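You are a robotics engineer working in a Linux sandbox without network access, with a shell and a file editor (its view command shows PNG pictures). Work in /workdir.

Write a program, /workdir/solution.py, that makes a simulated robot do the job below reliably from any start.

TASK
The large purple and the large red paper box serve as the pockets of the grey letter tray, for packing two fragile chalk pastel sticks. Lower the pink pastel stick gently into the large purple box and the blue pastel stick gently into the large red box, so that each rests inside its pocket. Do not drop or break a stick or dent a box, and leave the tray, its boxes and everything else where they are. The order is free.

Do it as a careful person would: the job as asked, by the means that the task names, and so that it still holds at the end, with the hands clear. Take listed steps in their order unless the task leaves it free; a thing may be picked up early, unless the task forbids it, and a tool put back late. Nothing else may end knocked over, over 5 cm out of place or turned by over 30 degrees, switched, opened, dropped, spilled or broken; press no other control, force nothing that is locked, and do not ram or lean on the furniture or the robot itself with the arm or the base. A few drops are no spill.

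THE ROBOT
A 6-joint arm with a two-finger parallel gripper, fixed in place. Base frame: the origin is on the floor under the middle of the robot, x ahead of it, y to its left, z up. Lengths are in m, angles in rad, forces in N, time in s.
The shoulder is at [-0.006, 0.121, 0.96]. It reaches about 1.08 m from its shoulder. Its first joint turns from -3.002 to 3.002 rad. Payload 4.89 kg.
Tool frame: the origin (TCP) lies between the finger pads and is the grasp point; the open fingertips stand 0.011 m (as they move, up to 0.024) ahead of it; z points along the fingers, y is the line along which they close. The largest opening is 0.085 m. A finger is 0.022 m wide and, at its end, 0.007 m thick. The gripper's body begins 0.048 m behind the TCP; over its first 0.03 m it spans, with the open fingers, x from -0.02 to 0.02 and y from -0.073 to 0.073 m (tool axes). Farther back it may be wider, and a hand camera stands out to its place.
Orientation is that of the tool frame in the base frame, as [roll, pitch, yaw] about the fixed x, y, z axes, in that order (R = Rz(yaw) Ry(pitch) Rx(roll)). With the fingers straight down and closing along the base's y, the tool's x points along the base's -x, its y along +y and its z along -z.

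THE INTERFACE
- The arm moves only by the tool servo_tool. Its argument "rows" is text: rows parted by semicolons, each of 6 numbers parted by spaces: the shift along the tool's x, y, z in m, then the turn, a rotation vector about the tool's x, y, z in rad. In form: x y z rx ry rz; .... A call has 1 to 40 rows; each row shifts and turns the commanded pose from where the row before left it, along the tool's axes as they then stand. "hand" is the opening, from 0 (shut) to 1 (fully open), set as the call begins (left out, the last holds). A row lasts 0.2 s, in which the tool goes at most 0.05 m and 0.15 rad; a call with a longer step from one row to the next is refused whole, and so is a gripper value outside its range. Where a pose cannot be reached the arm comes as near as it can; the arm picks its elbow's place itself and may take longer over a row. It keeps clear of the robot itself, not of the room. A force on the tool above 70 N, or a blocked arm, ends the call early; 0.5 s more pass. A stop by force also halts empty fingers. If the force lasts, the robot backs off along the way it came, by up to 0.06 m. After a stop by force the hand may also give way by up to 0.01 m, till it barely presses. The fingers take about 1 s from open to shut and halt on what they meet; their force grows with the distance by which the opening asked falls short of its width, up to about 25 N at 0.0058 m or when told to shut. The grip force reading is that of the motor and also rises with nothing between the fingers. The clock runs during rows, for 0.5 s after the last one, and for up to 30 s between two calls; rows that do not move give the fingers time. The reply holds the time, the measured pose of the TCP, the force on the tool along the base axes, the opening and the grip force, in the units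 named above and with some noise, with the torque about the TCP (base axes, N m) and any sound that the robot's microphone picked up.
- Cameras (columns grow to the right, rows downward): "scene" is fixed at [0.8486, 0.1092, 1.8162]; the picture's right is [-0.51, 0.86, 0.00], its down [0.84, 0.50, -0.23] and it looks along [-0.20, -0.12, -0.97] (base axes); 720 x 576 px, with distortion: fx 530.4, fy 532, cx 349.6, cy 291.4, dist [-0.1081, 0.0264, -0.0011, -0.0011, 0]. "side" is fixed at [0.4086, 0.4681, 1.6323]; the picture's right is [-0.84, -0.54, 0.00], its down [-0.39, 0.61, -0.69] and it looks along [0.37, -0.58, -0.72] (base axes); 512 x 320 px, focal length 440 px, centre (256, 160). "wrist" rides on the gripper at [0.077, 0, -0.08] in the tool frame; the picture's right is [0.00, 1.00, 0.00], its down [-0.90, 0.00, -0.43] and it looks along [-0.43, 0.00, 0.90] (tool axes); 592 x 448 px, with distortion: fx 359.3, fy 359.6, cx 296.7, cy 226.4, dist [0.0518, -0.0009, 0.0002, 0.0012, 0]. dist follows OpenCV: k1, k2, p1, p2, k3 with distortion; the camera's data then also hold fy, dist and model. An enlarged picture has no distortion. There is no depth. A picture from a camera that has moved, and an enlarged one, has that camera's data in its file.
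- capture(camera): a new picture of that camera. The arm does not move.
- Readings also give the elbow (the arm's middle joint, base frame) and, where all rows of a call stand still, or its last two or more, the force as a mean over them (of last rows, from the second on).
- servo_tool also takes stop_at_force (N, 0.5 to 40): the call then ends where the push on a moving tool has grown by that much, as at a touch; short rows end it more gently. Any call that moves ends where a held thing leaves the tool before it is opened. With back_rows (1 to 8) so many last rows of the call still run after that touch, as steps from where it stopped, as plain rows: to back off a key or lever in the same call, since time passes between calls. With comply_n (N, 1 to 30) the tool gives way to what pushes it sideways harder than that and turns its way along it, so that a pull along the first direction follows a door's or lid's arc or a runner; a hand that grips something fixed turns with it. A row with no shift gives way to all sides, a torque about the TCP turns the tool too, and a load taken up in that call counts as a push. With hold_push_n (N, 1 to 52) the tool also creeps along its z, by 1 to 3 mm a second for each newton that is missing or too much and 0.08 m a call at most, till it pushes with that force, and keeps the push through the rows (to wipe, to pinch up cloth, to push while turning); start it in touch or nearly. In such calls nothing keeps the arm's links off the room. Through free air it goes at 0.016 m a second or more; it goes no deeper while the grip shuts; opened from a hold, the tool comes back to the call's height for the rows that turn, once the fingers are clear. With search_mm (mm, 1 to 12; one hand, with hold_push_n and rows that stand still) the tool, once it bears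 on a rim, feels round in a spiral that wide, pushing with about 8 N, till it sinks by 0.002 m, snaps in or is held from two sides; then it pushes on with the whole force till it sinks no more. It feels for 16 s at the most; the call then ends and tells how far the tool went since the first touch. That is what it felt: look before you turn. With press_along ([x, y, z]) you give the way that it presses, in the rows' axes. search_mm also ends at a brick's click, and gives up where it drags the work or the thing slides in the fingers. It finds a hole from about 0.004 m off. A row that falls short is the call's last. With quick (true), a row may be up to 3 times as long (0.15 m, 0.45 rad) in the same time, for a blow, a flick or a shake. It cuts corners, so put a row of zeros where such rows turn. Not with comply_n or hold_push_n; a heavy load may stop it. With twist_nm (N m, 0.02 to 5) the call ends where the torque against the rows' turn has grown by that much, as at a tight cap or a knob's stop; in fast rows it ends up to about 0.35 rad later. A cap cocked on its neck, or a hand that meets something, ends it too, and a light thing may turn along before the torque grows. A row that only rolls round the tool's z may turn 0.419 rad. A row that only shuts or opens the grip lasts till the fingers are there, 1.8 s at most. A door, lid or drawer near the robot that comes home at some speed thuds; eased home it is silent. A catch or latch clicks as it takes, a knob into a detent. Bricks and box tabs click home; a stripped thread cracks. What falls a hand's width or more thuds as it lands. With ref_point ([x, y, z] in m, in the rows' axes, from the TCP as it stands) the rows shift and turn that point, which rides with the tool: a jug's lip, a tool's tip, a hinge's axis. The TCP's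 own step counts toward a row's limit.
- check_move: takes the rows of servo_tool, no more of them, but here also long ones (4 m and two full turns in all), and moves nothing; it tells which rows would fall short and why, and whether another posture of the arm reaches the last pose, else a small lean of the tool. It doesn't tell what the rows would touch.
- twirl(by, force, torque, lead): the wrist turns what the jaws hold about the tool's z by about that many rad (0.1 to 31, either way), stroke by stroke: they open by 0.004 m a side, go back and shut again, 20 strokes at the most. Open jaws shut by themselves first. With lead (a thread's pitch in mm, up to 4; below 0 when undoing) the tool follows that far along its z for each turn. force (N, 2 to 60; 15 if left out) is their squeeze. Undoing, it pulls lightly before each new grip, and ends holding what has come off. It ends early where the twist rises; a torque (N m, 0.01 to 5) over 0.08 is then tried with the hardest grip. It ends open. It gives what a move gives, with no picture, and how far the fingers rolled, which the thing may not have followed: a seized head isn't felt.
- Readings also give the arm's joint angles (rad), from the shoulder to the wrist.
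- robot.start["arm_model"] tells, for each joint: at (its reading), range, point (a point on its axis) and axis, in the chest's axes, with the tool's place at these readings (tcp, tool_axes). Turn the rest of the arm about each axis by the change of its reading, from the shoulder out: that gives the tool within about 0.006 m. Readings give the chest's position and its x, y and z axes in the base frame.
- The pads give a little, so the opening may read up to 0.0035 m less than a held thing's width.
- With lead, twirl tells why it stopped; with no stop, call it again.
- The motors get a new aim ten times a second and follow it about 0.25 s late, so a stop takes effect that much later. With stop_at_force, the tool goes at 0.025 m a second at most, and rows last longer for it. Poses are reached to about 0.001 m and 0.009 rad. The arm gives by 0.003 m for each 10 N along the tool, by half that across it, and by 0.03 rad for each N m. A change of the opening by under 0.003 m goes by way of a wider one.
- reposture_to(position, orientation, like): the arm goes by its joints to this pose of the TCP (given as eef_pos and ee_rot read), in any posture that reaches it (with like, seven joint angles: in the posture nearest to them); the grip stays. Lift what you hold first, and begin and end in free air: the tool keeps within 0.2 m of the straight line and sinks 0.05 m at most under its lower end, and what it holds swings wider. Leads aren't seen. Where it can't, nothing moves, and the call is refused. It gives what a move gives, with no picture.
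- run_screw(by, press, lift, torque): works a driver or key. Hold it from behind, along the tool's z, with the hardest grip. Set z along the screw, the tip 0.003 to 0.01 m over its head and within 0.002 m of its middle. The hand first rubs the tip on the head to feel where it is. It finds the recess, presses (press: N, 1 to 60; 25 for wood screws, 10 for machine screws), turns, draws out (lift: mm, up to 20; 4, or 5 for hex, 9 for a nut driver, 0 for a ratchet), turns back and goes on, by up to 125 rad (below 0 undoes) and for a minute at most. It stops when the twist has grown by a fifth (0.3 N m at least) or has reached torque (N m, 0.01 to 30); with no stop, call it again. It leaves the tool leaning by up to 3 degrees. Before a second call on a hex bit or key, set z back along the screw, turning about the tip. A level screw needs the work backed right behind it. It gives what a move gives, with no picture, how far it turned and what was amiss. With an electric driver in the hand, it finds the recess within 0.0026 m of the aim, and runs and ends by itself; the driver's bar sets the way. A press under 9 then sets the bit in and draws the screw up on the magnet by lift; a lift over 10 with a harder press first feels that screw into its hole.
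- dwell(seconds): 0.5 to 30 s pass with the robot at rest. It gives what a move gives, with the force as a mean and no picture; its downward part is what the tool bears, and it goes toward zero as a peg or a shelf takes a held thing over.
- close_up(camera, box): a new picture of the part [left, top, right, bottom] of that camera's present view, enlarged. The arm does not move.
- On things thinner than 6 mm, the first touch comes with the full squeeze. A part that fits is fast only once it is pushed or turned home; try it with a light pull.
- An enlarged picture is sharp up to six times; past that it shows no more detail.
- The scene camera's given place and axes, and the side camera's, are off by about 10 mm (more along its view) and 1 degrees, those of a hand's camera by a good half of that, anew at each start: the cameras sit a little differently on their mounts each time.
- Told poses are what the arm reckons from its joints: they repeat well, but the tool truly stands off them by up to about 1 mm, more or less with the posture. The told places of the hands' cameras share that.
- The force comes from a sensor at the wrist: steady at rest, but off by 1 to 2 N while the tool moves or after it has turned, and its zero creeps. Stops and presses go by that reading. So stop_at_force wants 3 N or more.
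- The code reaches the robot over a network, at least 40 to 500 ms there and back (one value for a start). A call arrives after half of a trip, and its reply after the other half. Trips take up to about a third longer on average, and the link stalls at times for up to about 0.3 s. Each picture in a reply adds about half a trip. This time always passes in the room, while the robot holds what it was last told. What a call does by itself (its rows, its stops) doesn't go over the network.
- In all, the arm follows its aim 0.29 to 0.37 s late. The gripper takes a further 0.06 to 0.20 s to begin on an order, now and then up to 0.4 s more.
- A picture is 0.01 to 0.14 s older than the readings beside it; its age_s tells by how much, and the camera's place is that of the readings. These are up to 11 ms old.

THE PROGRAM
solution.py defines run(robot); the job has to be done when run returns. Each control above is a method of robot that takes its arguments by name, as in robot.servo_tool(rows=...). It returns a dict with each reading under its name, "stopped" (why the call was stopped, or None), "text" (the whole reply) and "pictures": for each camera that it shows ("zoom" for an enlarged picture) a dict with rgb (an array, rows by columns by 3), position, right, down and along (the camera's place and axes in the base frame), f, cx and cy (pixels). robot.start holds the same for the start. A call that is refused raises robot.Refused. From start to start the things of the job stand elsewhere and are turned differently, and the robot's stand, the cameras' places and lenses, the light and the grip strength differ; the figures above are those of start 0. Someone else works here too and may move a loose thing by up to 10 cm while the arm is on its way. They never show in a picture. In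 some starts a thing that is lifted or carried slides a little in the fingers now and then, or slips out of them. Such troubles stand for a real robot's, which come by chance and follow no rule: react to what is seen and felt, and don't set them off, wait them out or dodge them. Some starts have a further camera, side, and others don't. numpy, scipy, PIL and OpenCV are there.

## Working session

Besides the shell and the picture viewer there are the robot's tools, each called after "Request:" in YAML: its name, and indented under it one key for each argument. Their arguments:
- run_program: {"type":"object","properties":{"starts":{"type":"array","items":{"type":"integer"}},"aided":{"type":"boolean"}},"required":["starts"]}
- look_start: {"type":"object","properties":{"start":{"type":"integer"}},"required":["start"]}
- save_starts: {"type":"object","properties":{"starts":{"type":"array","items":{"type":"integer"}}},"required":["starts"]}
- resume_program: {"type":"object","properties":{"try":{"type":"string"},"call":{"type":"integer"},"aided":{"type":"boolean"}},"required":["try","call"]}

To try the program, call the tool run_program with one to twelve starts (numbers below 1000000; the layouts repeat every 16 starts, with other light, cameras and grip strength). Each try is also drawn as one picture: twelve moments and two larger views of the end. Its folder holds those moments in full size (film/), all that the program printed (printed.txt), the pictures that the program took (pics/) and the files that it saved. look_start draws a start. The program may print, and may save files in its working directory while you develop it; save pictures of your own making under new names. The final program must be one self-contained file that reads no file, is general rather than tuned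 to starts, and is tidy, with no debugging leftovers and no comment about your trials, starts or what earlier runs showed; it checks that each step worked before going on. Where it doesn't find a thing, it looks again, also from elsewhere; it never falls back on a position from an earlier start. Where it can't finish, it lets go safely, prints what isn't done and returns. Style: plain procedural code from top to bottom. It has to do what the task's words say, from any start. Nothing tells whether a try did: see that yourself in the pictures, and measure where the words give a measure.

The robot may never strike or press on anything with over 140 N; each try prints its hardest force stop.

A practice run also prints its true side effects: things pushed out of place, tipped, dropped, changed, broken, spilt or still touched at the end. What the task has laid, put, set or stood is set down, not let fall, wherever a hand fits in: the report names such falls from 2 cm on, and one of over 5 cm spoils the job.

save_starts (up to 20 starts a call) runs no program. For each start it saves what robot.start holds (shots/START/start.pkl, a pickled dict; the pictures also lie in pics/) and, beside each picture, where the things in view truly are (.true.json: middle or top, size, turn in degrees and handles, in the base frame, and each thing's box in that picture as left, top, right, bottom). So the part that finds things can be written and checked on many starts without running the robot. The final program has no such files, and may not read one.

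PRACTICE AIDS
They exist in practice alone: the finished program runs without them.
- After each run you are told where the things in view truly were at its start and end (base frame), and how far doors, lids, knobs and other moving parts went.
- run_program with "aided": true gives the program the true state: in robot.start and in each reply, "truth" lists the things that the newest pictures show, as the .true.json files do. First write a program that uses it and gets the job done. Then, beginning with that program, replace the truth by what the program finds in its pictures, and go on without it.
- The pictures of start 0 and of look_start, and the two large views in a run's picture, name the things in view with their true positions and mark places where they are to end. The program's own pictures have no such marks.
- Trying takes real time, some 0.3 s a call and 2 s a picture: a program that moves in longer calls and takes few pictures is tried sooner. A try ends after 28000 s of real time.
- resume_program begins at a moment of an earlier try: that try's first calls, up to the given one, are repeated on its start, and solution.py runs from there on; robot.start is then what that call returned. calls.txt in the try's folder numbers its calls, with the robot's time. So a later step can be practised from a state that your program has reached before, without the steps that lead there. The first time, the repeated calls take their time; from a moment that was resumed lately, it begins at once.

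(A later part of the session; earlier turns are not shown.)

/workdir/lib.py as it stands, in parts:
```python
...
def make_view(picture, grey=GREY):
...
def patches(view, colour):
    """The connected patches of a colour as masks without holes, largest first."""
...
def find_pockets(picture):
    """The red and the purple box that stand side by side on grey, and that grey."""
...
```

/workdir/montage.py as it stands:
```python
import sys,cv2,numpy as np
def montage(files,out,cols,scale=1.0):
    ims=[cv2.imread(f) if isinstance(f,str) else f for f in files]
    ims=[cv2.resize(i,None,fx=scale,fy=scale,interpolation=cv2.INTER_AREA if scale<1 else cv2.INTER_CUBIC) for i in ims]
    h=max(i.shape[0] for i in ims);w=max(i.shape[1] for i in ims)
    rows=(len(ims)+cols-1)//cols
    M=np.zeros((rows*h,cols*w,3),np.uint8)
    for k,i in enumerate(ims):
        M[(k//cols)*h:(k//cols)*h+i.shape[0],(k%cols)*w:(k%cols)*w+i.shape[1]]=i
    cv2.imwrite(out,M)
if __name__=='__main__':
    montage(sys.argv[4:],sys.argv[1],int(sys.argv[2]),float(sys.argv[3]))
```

View /workdir/view/ends2.png

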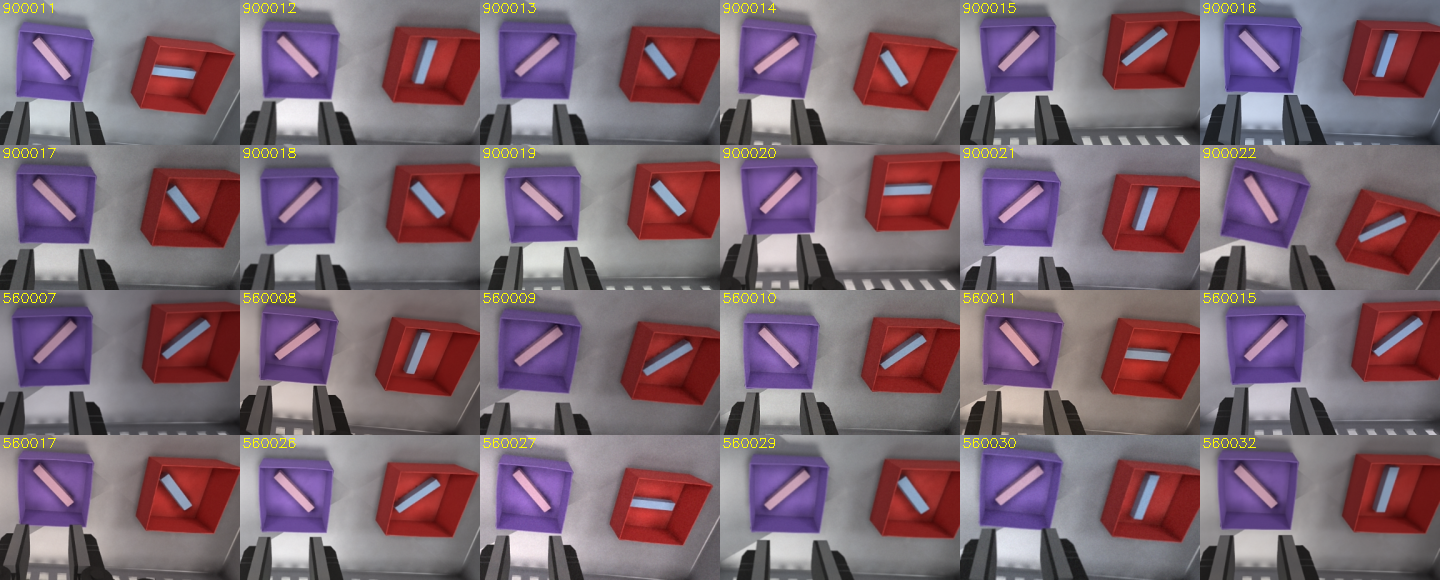

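```bash
cd /workdir && md5sum solution.py && wc -l solution.py && cat ts_tmp.py && cat allp.py && ls runs/023_start900014 runs/023_start900014/pics && cat runs/023_start900014/printed.txt
```

```text
f5b66fcbb0425af8d9cd6ec32a02b271  solution.py
1023 solution.py
import glob,json,cv2,numpy as np
from lib import *
crops=[];res=[]
for d in sorted(glob.glob('runs/02[34]*')):
    fs=sorted(glob.glob(d+'/pics/*wrist.png'));P=[]
    for f in fs:
        p=json.load(open(f[:-4]+'.json'));p['rgb']=cv2.imread(f)[...,::-1];P.append(p)
    grey=next(g for b,g in (find_pockets(p) for p in P[2:]) if b)
    out=[]
    for c in('blue','pink'):
        H=[]
        for p in P[5:]:
            if p['position'][2]>0.925: continue
            v=make_view(p,grey);h,w=v['hidden'].shape
            m=np.zeros((h,w),bool)
            for q in patches(v,c)[:4]:
                yy,xx=np.nonzero(q)
                if abs(xx.mean()-w/2)<0.09*w and q.sum()>600 and np.ptp(xx)<.13*w: m|=q
            if m.sum()>1200:
                yy,xx=np.nonzero(m);H.append((np.array(p['position']),np.percentile(yy,.3),np.percentile(yy,99.7)))
        pair=[(a,b) for a,b in zip(H,H[1:]) if np.linalg.norm(a[0]-b[0])>.01]
        out.append((round(pair[-1][1][1]-pair[-1][0][1]),round(pair[-1][1][2]-pair[-1][0][2])) if pair else None)
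    res.append('%s n%d %s'%(d.split('start')[1],len(fs),out))
    im=cv2.resize(cv2.imread(fs[-1]),(370,280),interpolation=cv2.INTER_AREA)[70:215,130:370].copy()
    cv2.putText(im,d.split('start')[-1],(2,12),0,.45,(0,255,255),1);crops.append(im)
print('; '.join(res))
cv2.imwrite('view/ends2.png',np.vstack([np.hstack(crops[i:i+6]) for i in range(0,24,6)]))
import sys,glob,cv2,os
from montage import montage
ims=[]
for f in sorted(glob.glob(sys.argv[1]+'/pics/*.png')):
    if os.path.basename(f).startswith('000'): continue
    im=cv2.resize(cv2.imread(f),(250,190),interpolation=cv2.INTER_AREA);cv2.putText(im,os.path.basename(f)[:-4],(2,14),0,.5,(0,0,255),1);ims.append(im)
montage(ims,'view/m.png',7)
runs/023_start900014:
calls.txt
film
film.png
pics
printed.txt
solution.py

runs/023_start900014/pics:
000_scene.json
000_scene.png
000_side.json
000_side.png
000_wrist.json
000_wrist.png
002_scene.json
002_scene.png
003_wrist.json
003_wrist.png
005_wrist.json
005_wrist.png
008_wrist.json
008_wrist.png
011_wrist.json
011_wrist.png
013_wrist.json
013_wrist.png
017_wrist.json
017_wrist.png
020_wrist.json
020_wrist.png
026_wrist.json
026_wrist.png
030_wrist.json
030_wrist.png
049_wrist.json
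049_wrist.png
052_wrist.json
052_wrist.png
056_wrist.json
056_wrist.png
059_wrist.json
059_wrist.png
065_wrist.json
065_wrist.png
068_wrist.json
068_wrist.png
088_wrist.json
088_wrist.png
090_wrist.json
090_wrist.png
092_wrist.json
092_wrist.png
Done: the blue stick lies in the red box.
Done: the pink stick lies in the purple box.
```

```bash
cd /workdir && cat solution.py
```

```text
"""Lower two chalk pastel sticks into the paper boxes of a letter tray.

A fixed camera finds the things roughly. The wrist camera, calibrated on the
boxes and on the finger pads, finds them exactly: each thing is a block of
known size whose outline is fitted to its patch of colour. A pose is a pair
(position, rotation matrix) in the base frame; a block is (pose, size).
"""
import itertools

import cv2
import numpy as np
from scipy.ndimage import map_coordinates
from scipy.optimize import least_squares
from scipy.spatial.transform import Rotation

# The things. The far pocket comes first, so no stick is carried over another.
POCKET = {"blue": "red", "pink": "purple"}
STICK = {"blue": np.array([0.052, 0.01, 0.01]), "pink": np.array([0.06, 0.01, 0.01])}
STICK_HALF = 0.005
BOX = np.array([0.074, 0.074, 0.0352])
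CARD = 0.001
TRAY = np.array([0.345, 0.255, 0.065])
TRAY_FLOOR, TRAY_WALL, TRAY_LIP, TRAY_POST = 0.004, 0.005, 0.018, 0.032

# Colours as (log red/green, log blue/green) from the tray's grey, and their spread.
COLOUR = {"pink": (0.21, 0.095, 0.115), "blue": (-0.225, 0.145, 0.13),
          "purple": (0.28, 0.65, 0.36), "red": (1.3, -0.05, 0.62)}
GREY, GREY_SPREAD = (0.0, 0.0), 0.055

# The hand.
FULL_OPEN = 0.085
PAD = np.array([0.022, 0.007, 0.0375])
PAD_FACE = 0.0206  # width of a pad's black facing
NARROW_OPEN, APPROACH_OPEN, ASKEW_OPEN = 0.017, 0.023, 0.03
GRIP_OPEN = 0.0078  # about 2 mm under a stick's width: a full squeeze crushes chalk
TIP_GAP = 0.0025  # how far the fingertips stay above what a stick lies on

# The arm: where its first two axes cross, its wrist's offsets and its limits.
ARM_ROOT = np.array([0.06, 0.0, 0.96])
HAND_LENGTH, WRIST_LINK, WRIST_SIDE = 0.242, 0.1, 0.134
MAX_STRETCH, MAX_TWIST = 0.81, 2.7
NEAREST, FARTHEST = 0.4, 1.15

# Heights (m), mean speeds (m/s) and forces (N).
HOVER, LIFT, CARRY = 0.1, 0.03, BOX[2] + 0.011
FAST, SLOW, CREEP = 0.15, 0.07, 0.007
BUMP, TOUCH = 3.5, 1.0
ROUNDS, ATTEMPTS = 2, 5

UP = np.array([0.0, 0.0, 1.0])
DOWN = np.diag([-1.0, 1.0, -1.0])
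CORNERS = np.array(list(itertools.product((-0.5, 0.5), repeat=3)))


# ---------------------------------------------------------------- geometry

def turn(vector):
    return Rotation.from_rotvec(vector).as_matrix()


def turn_of(rotation):
    return Rotation.from_matrix(rotation).as_rotvec()


def unit(vector):
    return vector / np.linalg.norm(vector)


def apart(a, b):
    """The level distance between two points."""
    return np.hypot(a[0] - b[0], a[1] - b[1])


def bearing(vector):
    return np.arctan2(vector[1], vector[0])


def compose(a, b):
    return a[0] + a[1] @ b[0], a[1] @ b[1]


def invert(pose):
    return -pose[1].T @ pose[0], pose[1].T


def shifted(pose, shift):
    return pose[0] + shift, pose[1]


def lying(x, y, z, yaw, tilt=0.0):
    return np.array([x, y, z]), turn([0, 0, yaw]) @ turn([0, tilt, 0])


def corners(block):
    (position, rotation), size = block
    return position + (CORNERS * size) @ rotation.T


def part(pose, middle, size):
    """A block given along the axes of a pose."""
    return shifted(pose, pose[1] @ np.array(middle, float)), np.array(size, float)


def tip_ahead(opening):
    """How far the fingertips, which swing on a link, stand ahead of the TCP."""
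    return np.sqrt(0.0575 ** 2 - (opening / 2 - 0.0057) ** 2) - 0.0329


def finger_blocks(tool, opening):
    """The two pads, then their backs and the links above them."""
    tip, blocks = tip_ahead(opening), []
    for width, inner, outer, low, high in ((PAD[0], 0, PAD[1], 0, PAD[2]),
                                           (0.016, 0.004, 0.016, 0.005, 0.04),
                                           (0.028, 0, 0.033, 0.039, 0.056),
                                           (0.04, 0, 0.045, 0.056, 0.072)):
        for side in (-1, 1):
            middle = [0, side * (opening + inner + outer) / 2, tip - (low + high) / 2]
            blocks.append(part(tool, middle, [width, outer - inner, high - low]))
    return blocks


# ---------------------------------------------------------------- pictures

def channels(hue):
    return np.float32([hue[0], 0, hue[1]]).reshape(3, 1, 1)


def make_view(picture, grey=GREY):
    rgb = np.asarray(picture["rgb"], np.float32)
    smooth = cv2.GaussianBlur(rgb, (0, 0), 0.8).transpose(2, 0, 1).copy()
    axes = np.column_stack([picture["right"], picture["down"], picture["along"]])
    return {"rgb": rgb, "log": np.log(smooth + 8) - channels(grey), "clipped": smooth > 248,
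            "lens": np.array([[picture["f"], 0, picture["cx"] - 0.5],
                              [0, picture.get("fy", picture["f"]), picture["cy"] - 0.5],
                              [0, 0, 1]]),
            "dist": np.array(picture.get("dist", np.zeros(5)), float),
            "pose": (np.array(picture["position"], float), Rotation.from_matrix(axes).as_matrix()),
            "hidden": np.zeros(rgb.shape[:2], bool)}


def straighten(view, pixels):
    """Pixels as points of the ideal picture plane at distance 1."""
    if not len(pixels):
        return np.zeros((0, 2))
    pixels = np.asarray(pixels, float).reshape(-1, 1, 2)
    return cv2.undistortPoints(pixels, view["lens"], view["dist"])[:, 0]


def on_level(view, points, z):
    """Where the rays through points of the ideal picture plane reach height z."""
    position, rotation = view["pose"]
    rays = np.column_stack([points, np.ones(len(points))]) @ rotation.T
    return position + rays * (z - position[2]) / np.minimum(rays[:, 2:], -1e-3)


def outline(camera, block):
    """A block's convex outline on the ideal picture plane."""
    local = (corners(block) - camera[0]) @ camera[1]
    points = local[:, :2] / np.maximum(local[:, 2:], 0.01)
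    return points[cv2.convexHull(np.float32(points), returnPoints=False)[:, 0]]


def off_outline(camera, block, points):
    """How far points of the ideal picture plane lie outside a block's outline."""
    polygon = outline(camera, block)
    sides = np.roll(polygon, -1, axis=0) - polygon
    normals = sides[:, ::-1] * [1, -1] / (np.linalg.norm(sides, axis=1)[:, None] + 1e-12)
    return (points @ normals.T - (polygon * normals).sum(1)).max(1)


def silhouette(view, blocks):
    mask = np.zeros(view["hidden"].shape, np.uint8)
    for block in blocks:
        polygon = np.clip(outline(view["pose"], block), -2, 2)
        rays = np.column_stack([polygon, np.ones(len(polygon))])
        pixels = cv2.projectPoints(rays, np.zeros(3), np.zeros(3), view["lens"], view["dist"])[0]
        cv2.fillPoly(mask, [np.int32(np.round(pixels * 16))], 1, shift=4)
    return mask > 0


def grown(mask, by):
    return cv2.dilate(np.uint8(mask), np.ones((2 * by + 1, 2 * by + 1), np.uint8)) > 0


def borders(mask):
    return cv2.findContours(np.uint8(mask), cv2.RETR_EXTERNAL, cv2.CHAIN_APPROX_NONE)[0]


def off_hue(view, hue, glare=0.15):
    """How far each pixel is from a hue, if its clipped channels may be brighter by up to glare."""
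    levels = view["log"] - channels(hue)
    red, green, blue = np.minimum(levels + np.float32(glare) * view["clipped"], levels.max(axis=0))
    return np.hypot(red - green, blue - green)


def patches(view, colour):
    """The connected patches of a colour as masks without holes, largest first."""
    *hue, spread = COLOUR[colour]
    off = off_hue(view, hue)
    mask = (off < spread) & (off_hue(view, GREY, glare=1.0) > GREY_SPREAD + off / 2)
    mask = cv2.morphologyEx(np.uint8(mask), cv2.MORPH_OPEN,
                            cv2.getStructuringElement(cv2.MORPH_CROSS, (3, 3)))
    _, labels, stats, _ = cv2.connectedComponentsWithStats(mask)
    order = 1 + np.argsort(-stats[1:, cv2.CC_STAT_AREA])[:25]
    return [cv2.fillPoly(np.zeros_like(mask), borders(labels == i), 1) > 0
            for i in order if stats[i, cv2.CC_STAT_AREA] >= 25]


def patch_points(view, patch):
    return straighten(view, np.argwhere(patch)[:, ::-1])


def hue_around(view, patch):
    ring = view["log"][:, grown(patch, 12) & ~grown(patch, 4)]
    return np.median(ring[::2] - ring[1], axis=1)


def rim(view, patch, facing=None):
    """A patch's free edge, to a fraction of a pixel, on the ideal picture plane."""
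    pixels = np.concatenate([np.zeros((0, 1, 2), int), *borders(patch)])[:, 0]
    u, v = pixels.T
    down, right = np.gradient(cv2.GaussianBlur(np.float32(patch), (0, 0), 1.5))
    normals = -np.column_stack([right[v, u], down[v, u]])
    normals /= np.linalg.norm(normals, axis=1)[:, None] + 1e-9
    rows, columns = patch.shape
    keep = ~view["hidden"][v, u] & (u > 3) & (v > 3) & (u < columns - 4) & (v < rows - 4)
    if facing is not None:
        keep &= normals @ facing > 0.7
    pixels, normals = pixels[keep], normals[keep]
    steps = np.arange(-1.75, 3.3, 0.5)
    across = pixels[:, None] + normals[:, None] * steps[:, None]
    profile = np.stack([map_coordinates(view["rgb"][..., c], [across[..., 1], across[..., 0]],
                                        order=1) for c in range(3)], axis=-1)
    weight = (np.diff(profile, axis=1) ** 2).sum(-1) ** 2 + 1e-6
    offset = weight @ (steps[1:] - 0.25) / weight.sum(1)
    return straighten(view, pixels + normals * offset[:, None])


def fit(misses, guess, spread, nudges=()):
    """The values near the guess that make the misses (in pixels) smallest.

    The search begins at the guess, and once more to either side of it for each nudge.
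    """
    guess, spread = np.array(guess, float), np.array(spread, float)

    def residuals(x, soft):
        miss = misses(guess + x * spread)
        return np.concatenate([0.4 * miss / (1 + (miss / soft) ** 2) ** 0.35, x])

    results = []
    for x in [0 * guess] + [side * np.array(n) / spread for n in nudges for side in (-1, 1)]:
        for soft in (8.0, 1.0):
            result = least_squares(residuals, x, args=(soft,), method="lm", max_nfev=40 * len(x))
            x = result.x
        results.append(result)
    return guess + min(results, key=lambda result: result.cost).x * spread


def much_better(misses, other_misses):
    return np.abs(misses).mean() < 0.6 * np.abs(other_misses).mean() - 0.1


def likeness(view, patch, block):
    """The overlap, 0 to 1, of a patch with what would be seen of a block."""
    drawn, free = silhouette(view, [block]), ~view["hidden"]
    return max((drawn & seen & free).sum() / max(((drawn | seen) & free).sum(), 30)
               for seen in (patch, grown(patch, 1)))


# ---------------------------------------------------------------- finding things

def box_block(x, y, yaw, foot):
    return lying(x, y, foot + BOX[2] / 2, yaw), BOX


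def rough_place(view, patch, z):
    """Middle, direction, length and width of a patch laid on height z."""
    points = on_level(view, patch_points(view, patch), z)[:, :2]
    (x, y), (length, width), angle = cv2.minAreaRect(np.float32(points))
    if length < width:
        length, width, angle = width, length, angle + 90
    return x, y, np.radians(angle), length, width


def fit_box(view, patch, foot, foot_spread):
    edge, focal = rim(view, patch), view["lens"][0, 0]
    x, y, yaw, _, _ = rough_place(view, patch, foot + BOX[2] / 2)
    values = fit(lambda v: focal * off_outline(view["pose"], box_block(*v), edge),
                 [x, y, yaw, foot], [0.1, 0.1, 1.0, foot_spread])
    return box_block(*values)


def find_pockets(picture):
    """The red and the purple box that stand side by side on grey, and that grey."""
    raw = make_view(picture)
    for red in patches(raw, "red")[:5]:
        grey = hue_around(raw, red)
        if np.linalg.norm(grey) > 0.35 or red.sum() < 250:
            continue
        view = make_view(picture, grey)
        ray = view["pose"][1] @ np.append(patch_points(view, red).mean(0), 1)
        depth = 1.12 * BOX[0] * view["lens"][0, 0] / np.sqrt(red.sum())
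        red_box = fit_box(view, red, view["pose"][0][2] + depth * ray[2] - BOX[2] / 2, 0.2)
        if likeness(view, red, red_box) < 0.8 or red_box[0][0][2] > ARM_ROOT[2]:
            continue
        for purple in patches(view, "purple")[:5]:
            if np.linalg.norm(hue_around(view, purple)) > 0.07:
                continue
            purple_box = fit_box(view, purple, red_box[0][0][2] - BOX[2] / 2, 0.01)
            if (likeness(view, purple, purple_box) > 0.8
                    and apart(purple_box[0][0], red_box[0][0]) < TRAY[0] - BOX[0]):
                return {"red": red_box[0], "purple": purple_box[0]}, grey
    return None, None


def patch_of(view, colour, block, margin):
    """All of a colour that shows where a block is expected."""
    region = grown(silhouette(view, [block]), margin)
    found = [p for p in patches(view, colour) if (p & region).sum() > 0.5 * p.sum()]
    return np.any([np.zeros_like(region), *found], axis=0)


def find_box(view, colour, before):
    """A box's pose in a wrist view, or None."""
    foot = before[0][2] - BOX[2] / 2
    for patch in [patch_of(view, colour, (before, BOX), 15)] + patches(view, colour)[:2]:
        if len(rim(view, patch)) > 150:
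            block = fit_box(view, patch, foot, 1e-4)
            if likeness(view, patch, block) > 0.75:
                return block[0]
    return None


def find_stick(view, colour, ground):
    """The pose of a stick that lies about, or None. ground gives the height under a point."""
    size, camera, focal = STICK[colour], view["pose"], view["lens"][0, 0]
    best, best_score = None, 0.0
    for patch in patches(view, colour):
        z = ground(camera[0]) + STICK_HALF
        z = ground(rough_place(view, patch, z)) + STICK_HALF
        x, y, yaw, length, width = rough_place(view, patch, z)
        edge = rim(view, patch)
        if not (0.6 < length / size[0] < 1.7 and 0.004 < width < 0.026 and len(edge) > 20
                and NEAREST < apart((x, y), ARM_ROOT) < FARTHEST):
            continue

        def misses(values):
            return focal * off_outline(camera, (lying(*values), size), edge)

        unseen = (size[0] - length) / 2 * np.array([np.cos(yaw), np.sin(yaw), 0, 0, 0])
        values = fit(misses, [x, y, z, yaw, 0], [0.02, 0.02, 1e-5, 0.5, 1e-4], [unseen])
        pixel = np.linalg.norm(values[:3] - camera[0]) / focal
        if pixel < 0.001:  # near enough to tell whether it is propped up on something
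            nearer = values + np.append(0.012 * unit(camera[0] - values[:3]), [0, 0])
            propped = fit(misses, nearer, [0.02, 0.02, 0.015, 0.5, 0.5], [[0, 0, 0, 0, 0.6]])
            if propped[2] > z + 0.003 and much_better(misses(propped), misses(values)):
                values = propped
        tint = np.percentile(off_hue(view, COLOUR[colour][:2])[patch], 15)
        score = likeness(view, patch, (lying(*values), size))
        if score > 0.75 - 140 * pixel and tint < 0.09 and score - 3 * tint > best_score:
            best, best_score = lying(*values), score - 3 * tint
    return best


def find_held_stick(view, colour, expected):
    """The pose in the tool frame of a stick between the pads, or None."""
    size, focal = STICK[colour], view["lens"][0, 0]
< truncated lines 368-646 >
...])
    wrong = next(box[0][:2] for name, box in job["boxes"].items() if name != POCKET[colour])
    beside = min((wrong + side * 0.08 * tray[1][:2, 1] for side in (-1, 1)),
                 key=lambda place: apart(place, tray[0]) + 0.1 * apart(place, ARM_ROOT))
    for index, (a, b) in enumerate(zip(places, places[1:])):
        distances = [apart(place, wrong) for place in np.linspace(a, b, 30)]
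        if min(distances) < 0.045 < min(distances[0], distances[-1]):
            places.insert(index + 1, beside)
            break
    return places[1:]


def route(job, colour, options):
    """A low and clear way for the held stick to above the best of the options, or None."""
    around, start = obstacles(job, colour), job["aim"]
    for _, goal, _ in ranked(job, colour, options)[:12]:
        height = goal[0][2] + CARRY
        there = apart(start[0], goal[0]) < 0.02
        lift = height - start[0][2] if there else max(LIFT - ground_gap(job, colour), 0)
        stops = [shifted(start, lift * UP)]
        stops += [(np.append(place, height), goal[1])
                  for place in waypoints(job, colour, start[0], goal[0])]
        for extra in np.arange(0, 0.055, 0.01):
            raised = [shifted(stop, max(stops[0][0][2] + extra - stop[0][2], 0) * UP)
                      for stop in stops]
            poses = [pose for a, b in zip(raised, raised[1:]) for pose in way(a, b, SLOW)]
            if all(reachable(pose)
                   and clearance(moving_blocks(job, colour, pose, 2 * STICK_HALF), around) > 0.008
                   for pose in poses):
                return way(start, raised[0], SLOW / 2) + poses
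    return None


# ---------------------------------------------------------------- moving

def measured(job):
    return (np.array(job["now"]["eef_pos"], float),
            Rotation.from_euler("xyz", job["now"]["ee_rot"]).as_matrix())


def follow(job, poses, **options):
    """Send the tool through poses and let it settle. False if it was stopped on the way."""
    rows = []
    for before, pose in zip([job["aim"]] + poses, poses):
        shift, rotation = compose(invert(before), pose)
        rows.append(" ".join(f"{value:.6f}" for value in (*shift, *turn_of(rotation))))
    rows += ["0 0 0 0 0 0"] * 3
    for first in range(0, len(rows), 40):
        job["now"] = job["robot"].servo_tool(rows="; ".join(rows[first:first + 40]), **options)
        if job["now"]["stopped"]:
            job["aim"] = measured(job)
            return False
    # Rows count from the commanded pose, so half of each miss is made up for by the next move.
    job["aim"] = shifted(poses[-1], (measured(job)[0] - poses[-1][0]) / 2)
    return True


def move(job, goal, speed, **options):
    return follow(job, way(job["aim"], goal, speed), **options)


def set_hand(job, opening):
    follow(job, [job["aim"]], hand=opening / FULL_OPEN)


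def grip_signs(job):
    """Whether the fingers stand a stick's width apart, and whether they press on something."""
    return 0.009 < job["now"]["grip_width"] < 0.015, job["now"]["finger_force"] > 1.5


def rise(job):
    """Straight up, until the hand is well above the tray."""
    lack = job["table"] + HOVER + 0.02 - job["aim"][0][2]
    return lack < 0.005 or move(job, shifted(job["aim"], lack * UP), SLOW / 2)


def travel(job, goal, **options):
    return goal is not None and rise(job) and move(job, goal, FAST, **options)


# ---------------------------------------------------------------- looking

def take_picture(job, camera):
    return job["robot"].capture(camera=camera)["pictures"][camera]


def middle_of(boxes):
    return (boxes["red"][0] + boxes["purple"][0]) / 2


def search_boxes(job):
    """The rough poses of the two boxes, from any camera, or None."""
    for lookout in [job["aim"]] + lookouts():
        travel(job, lookout, hand=1.0)
        for camera in job["fixed"] + ["wrist"]:
            boxes, _ = find_pockets(take_picture(job, camera))
            if boxes:
                return boxes
    return None


def survey_view(job):
    picture = take_picture(job, "wrist")
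    boxes, grey = find_pockets(picture)
    if boxes:
        job["grey"] = grey
    view = dict(make_view(picture, job["grey"]), tool=measured(job), boxes=boxes)
    view["hidden"] = grown(silhouette(view, finger_blocks(view["tool"], FULL_OPEN)), 35)
    return view


def place_tray(job):
    """Place table and tray by the boxes, which stand in a row about the tray's middle.

    If one box has been shifted since the row was first seen, the other one counts.
    """
    shifts = [job["boxes"][colour][0] - pose[0] for colour, pose in job["row"].items()]
    if apart(*shifts) > 0.02:
        shifts = [min(shifts, key=lambda shift: np.hypot(*shift[:2]))] * 2
    row = {colour: shifted(job["row"][colour], shift) for colour, shift in zip(job["row"], shifts)}
    job["row"], job["table"] = row, middle_of(job["boxes"])[2] - BOX[2] / 2 - TRAY_FLOOR
    job["tray"] = lying(*middle_of(row)[:2], job["table"] + TRAY[2] / 2,
                        bearing(row["purple"][0] - row["red"][0]))


def survey(job):
    """Find the boxes and calibrate the wrist camera on them. True if that worked."""
    rise(job)
    rough = search_boxes(job)
    if rough is None:
        return False
    job.setdefault("row", rough)
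    views = [dict(survey_view(job), boxes=None)]  # from afar it only serves to show the pads
    for distance, twist in ((0.22, 0), (0.15, 0.9), (0.15, -0.9), (0.2, -0.3), (0.16, 1.0),
                            (0.2, -1.0), (0.27, 0.3), (0.22, 1.3), (0.22, -1.3)):
        travel(job, viewpoint(middle_of(rough), distance, twist))
        views.append(survey_view(job))
        rough = views[-1]["boxes"] or rough
        mount, boxes = calibrate(views)
        if boxes:
            job["mount"], job["boxes"] = mount, boxes
            place_tray(job)
            return True
    return False


def glance(job, picture):
    """The sticks that a fixed camera's picture shows, roughly placed with the help of the boxes."""
    boxes, grey = find_pockets(picture)
    if not boxes:
        return {}
    view = make_view(picture, grey)
    view["pose"] = shifted(view["pose"], middle_of(job["boxes"]) - middle_of(boxes))
    return sticks_in(job, view)


def sticks_in(job, view):
    found = {colour: find_stick(view, colour, lambda point: floor_at(job, point))
             for colour in STICK}
    return {colour: pose for colour, pose in found.items() if pose}


def wrist_view(job):
    view = dict(make_view(take_picture(job, "wrist"), job["grey"]), tool=measured(job))
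    view["pose"] = compose(view["tool"], job["mount"])
    fingers = finger_blocks(view["tool"], job["now"]["grip_width"])
    view["hidden"] = grown(silhouette(view, fingers), 4)
    return view


def note_box(job, view, colour):
    """Measure a box anew if the hand is over it. True if it was seen."""
    if apart(view["tool"][0], job["boxes"][colour][0]) > 0.08:
        return False
    box = find_box(view, colour, job["boxes"][colour])
    if box is None or apart(box[0], job["boxes"][colour][0]) > 0.12:
        return False
    job["boxes"][colour] = box
    return True


def look(job):
    """Note what the wrist camera shows, and return the sticks among it."""
    view = wrist_view(job)
    for colour in POCKET.values():
        note_box(job, view, colour)
    seen = sticks_in(job, view)
    job["sticks"].update(seen)
    return seen


def inspect(job, colour, stick):
    """Look for a stick from above where it is thought to lie. True if it was seen."""
    place = np.append(stick[0][:2], job["table"])
    for distance, twist in ((0.17, 0), (0.26, 1.2), (0.26, -1.2)):
        travel(job, viewpoint(place, distance, twist), hand=APPROACH_OPEN / FULL_OPEN)
        if colour in look(job):
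            return True
    return False


def locate(job, colour):
    """Find a stick: first where it was last seen, then with every camera from elsewhere."""
    if colour in job["sticks"] and inspect(job, colour, job["sticks"][colour]):
        return True
    for lookout in lookouts():
        travel(job, lookout)
        for camera in job["fixed"] + ["wrist"]:
            seen = look(job) if camera == "wrist" else glance(job, take_picture(job, camera))
            if colour in seen and inspect(job, colour, seen[colour]):
                return True
    return False


def check_hold(job, colour):
    """Measure how the stick sits in the fingers. Returns the view, or None if it doesn't."""
    if not any(grip_signs(job)):
        return None
    view = wrist_view(job)
    held = find_held_stick(view, colour, job["held"])
    if held is None:
        return None
    job["held"] = held
    view["hidden"] |= grown(silhouette(view, [(compose(view["tool"], held), STICK[colour])]), 4)
    return view


def in_pocket(job, colour):
    box, points = job["boxes"][POCKET[colour]], corners((job["sticks"][colour], STICK[colour]))
    return (all(within(box, BOX + 0.01, point) for point in points)
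            and points[:, 2].max() < box[0][2] + BOX[2] / 2)


# ---------------------------------------------------------------- the job

def approach(job, colour, grasp, opening):
    """Bring the open fingers just over a stick. Returns the refined grasp, or None if it moved."""
    if not travel(job, shifted(grasp, HOVER * UP), hand=opening / FULL_OPEN):
        return None
    for height in (0.045, 0.018):
        if not move(job, shifted(grasp, height * UP), SLOW / 2):
            return None
        before, now = job["sticks"][colour], look(job).get(colour)
        if now is None:
            return None
        turned = np.arctan(np.tan(bearing(now[1][:, 0]) - bearing(before[1][:, 0])))
        if np.linalg.norm(now[0] - before[0]) > 0.008 or abs(turned) > 0.15:
            return None
        grasp = compose((now[0], turn(turned * UP)), shifted(grasp, -before[0]))
        if clearance(hand_blocks(grasp, opening), obstacles(job, colour)) < 0.0005:
            return None
    return grasp if move(job, shifted(grasp, 0.013 * UP), SLOW / 2) else None


def pinch(job, grasp):
    """Creep down round the stick and close lightly. True if the fingers feel it."""
    if not move(job, grasp, CREEP / 2, stop_at_force=BUMP):
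        on_floor = job["aim"][0][2] - grasp[0][2] < TIP_GAP
        move(job, shifted(job["aim"], TIP_GAP * UP), CREEP)
        if not on_floor:
            return False
    for opening in (GRIP_OPEN, GRIP_OPEN - 0.0006):
        set_hand(job, opening)
        if all(grip_signs(job)):
            return True
    set_hand(job, NARROW_OPEN)
    return False


def pick(job, colour):
    """Take a stick and lift it a little. After a fumble it is taken elsewhere along its length."""
    for _ in range(3):  # plan again if the stick is seen to lie elsewhere
        planned_for, choice = job["sticks"][colour], choose_grasp(job, colour)
        grasp = approach(job, colour, *choice) if choice else None
        if grasp or apart(job["sticks"][colour][0], planned_for[0]) < 0.003:
            break
    if grasp is None:
        return False
    if not pinch(job, grasp):
        job["fumbles"] += 1
        return False
    job["held"], job["fumbles"] = as_held(measured(job), job["sticks"][colour]), 0
    return move(job, shifted(job["aim"], LIFT * UP), SLOW / 3)


def lower(job, colour):
    """Lower the held stick straight down, at last in tiny steps. True once it is felt to rest."""
    drop = max(ground_gap(job, colour) - 0.004, 0)
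    if not move(job, shifted(job["aim"], -drop * UP), CREEP, stop_at_force=BUMP):
        return False
    free = []
    for _ in range(18):
        free.append(job["now"]["mean force"][2])
        if not follow(job, [shifted(job["aim"], -0.0007 * UP)]):
            return False
        if job["now"]["mean force"][2] - np.median(free) > TOUCH:
            return True
    return False


def lay_in_pocket(job, colour):
    """Carry the held stick over its box, measure both once more, and lower it in."""
    for _ in range(6):
        view = check_hold(job, colour)
        if view is None:
            return False
        seen = note_box(job, view, POCKET[colour])
        poses = route(job, colour, pocket_layings(job, colour))
        if poses is None:
            return False
        arrived = seen and apart(poses[-1][0], job["aim"][0]) < 0.01
        if follow(job, poses) and arrived and lower(job, colour):
            return True
    return False


def lay_aside(job, colour):
    """Lay the held stick on the table before the tray, where it is easily taken anew."""
    options = []
    for place in (before_tray(job, 0.09), before_tray(job, 0.15)):
        options += layings(job, place, bearing(place - ARM_ROOT))
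    poses = route(job, colour, options)
    if poses:
        follow(job, poses)
    if any(grip_signs(job)):
        lower(job, colour)


def let_go(job, colour, resting):
    """Free the hand of a stick; one that doesn't rest yet is laid aside first."""
    if job["held"]:
        if not resting and any(grip_signs(job)):
            lay_aside(job, colour)
        job["sticks"][colour], job["held"] = compose(job["aim"], job["held"]), None
        set_hand(job, NARROW_OPEN)


def pack(job, colour, attempts):
    """Get a stick into its pocket. True once it is seen to lie there."""
    while locate(job, colour):
        if in_pocket(job, colour) or attempts == 0:
            return in_pocket(job, colour)
        attempts, resting = attempts - 1, False
        try:
            taken = pick(job, colour)
            resting = taken and lay_in_pocket(job, colour)
        finally:
            let_go(job, colour, resting)
        if taken and not resting:
            survey(job)  # the box may no longer be where it was
    return False


def run(robot):
    job = {"robot": robot, "now": robot.start, "grey": GREY, "table": -np.inf,
           "fixed": [camera for camera in ("scene", "side") if camera in robot.start["pictures"]],
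           "sticks": {}, "held": None, "fumbles": 0}
    home = job["aim"] = measured(job)
    packed = []
    for _ in range(ROUNDS):
        try:
            if not survey(job):
                print("The two large boxes could not be found and measured.")
                continue
            job["sticks"] = job["sticks"] or glance(job, robot.start["pictures"]["scene"])
            packed = [colour for colour in POCKET if pack(job, colour, ATTEMPTS)]
            packed = [colour for colour in packed if pack(job, colour, 0)]  # does it still hold?
        except robot.Refused as refusal:
            print("The robot refused a call:", refusal)
            job["aim"] = measured(job)
        if len(packed) == len(POCKET):
            break
    travel(job, home)
    for colour, pocket in POCKET.items():
        if colour in packed:
            print(f"Done: the {colour} stick lies in the {pocket} box.")
        else:
            print(f"Not done: the {colour} stick was not seen to lie in the {pocket} box.")
```

```bash
cd /workdir && cat > ts_chk.py <<'EOF'
import glob,json,cv2,os,numpy as np
from lib import *
rows=[]
for d in sorted(glob.glob('runs/02[34]_start900014')+glob.glob('runs/02[34]_start560030')):
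    fs=sorted(glob.glob(d+'/pics/*wrist.png'));P=[]
    for f in fs:
        p=json.load(open(f[:-4]+'.json'));p['rgb']=cv2.imread(f)[...,::-1];p['name']=os.path.basename(f);P.append(p)
    grey=next(g for b,g in (find_pockets(p) for p in P[2:]) if b)
    print(d);row=[]
    for p in P[-7:-2]:
        v=make_view(p,grey);h,w=v['hidden'].shape
        m=np.zeros((h,w),bool)
        for q in patches(v,'pink')[:4]:
            yy,xx=np.nonzero(q)
            if abs(xx.mean()-w/2)<0.09*w and q.sum()>600 and np.ptp(xx)<.13*w: m|=q
        yy,xx=np.nonzero(m)
        print(' ',p['name'],np.round(p['position'],3),m.sum(),(np.percentile(yy,.3),np.percentile(yy,99.7)) if m.sum() else None)
        im=cv2.resize(np.ascontiguousarray(p['rgb'][...,::-1]),(355,269),interpolation=cv2.INTER_AREA)
        cv2.putText(im,d.split('start')[1]+' '+p['name'][:3],(2,14),0,.5,(0,0,255),1);row.append(im)
    rows.append(np.hstack(row))
cv2.imwrite('view/slip14.png',np.vstack(rows))
EOF
python ts_chk.py; for d in runs/02[34]*; do md5sum < $d/solution.py; done | sort | uniq -c
```

```text
runs/023_start900014
  056_wrist.png [0.611 0.604 0.911] 2562 (np.float64(183.0), np.float64(303.0))
  059_wrist.png [0.611 0.605 0.884] 3494 (np.float64(198.0), np.float64(337.0))
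  065_wrist.png [0.612 0.607 0.895] 4467 (np.float64(213.398), np.float64(369.0))
  068_wrist.png [0.399 0.51  0.947] 4676 (np.float64(213.0), np.float64(370.0))
  088_wrist.png [0.407 0.436 1.   ] 1089 (np.float64(177.0), np.float64(231.0))
runs/024_start560030
  064_wrist.png [0.611 0.601 0.91 ] 3162 (np.float64(169.0), np.float64(301.0))
  066_wrist.png [0.612 0.603 0.884] 4426 (np.float64(180.0), np.float64(337.0))
  073_wrist.png [0.611 0.603 0.896] 5815 (np.float64(197.0), np.float64(372.0))
  076_wrist.png [0.4   0.507 0.949] 6190 (np.float64(196.0), np.float64(372.0))
  097_wrist.png [0.408 0.434 1.001] 1245 (np.float64(165.0), np.float64(223.26800000000003))
     24 f5b66fcbb0425af8d9cd6ec32a02b271  -
```

View /workdir/view/slip14.png

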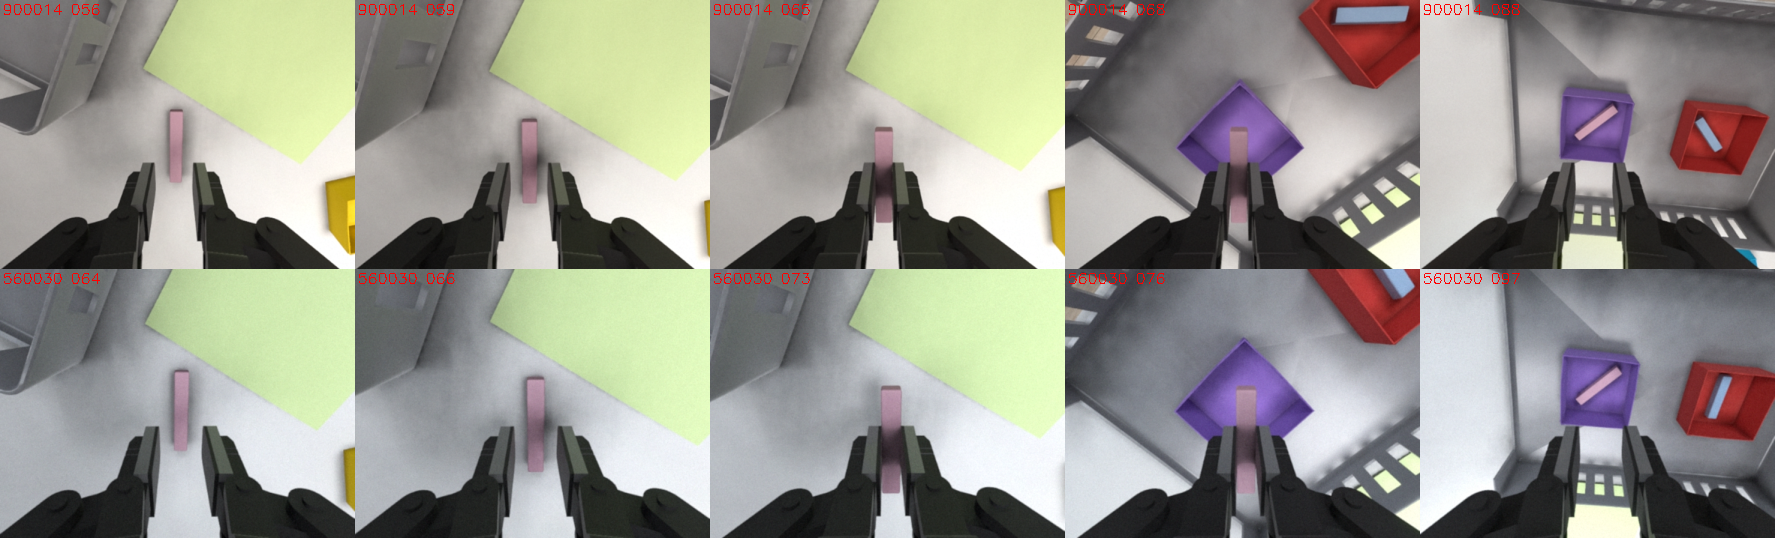

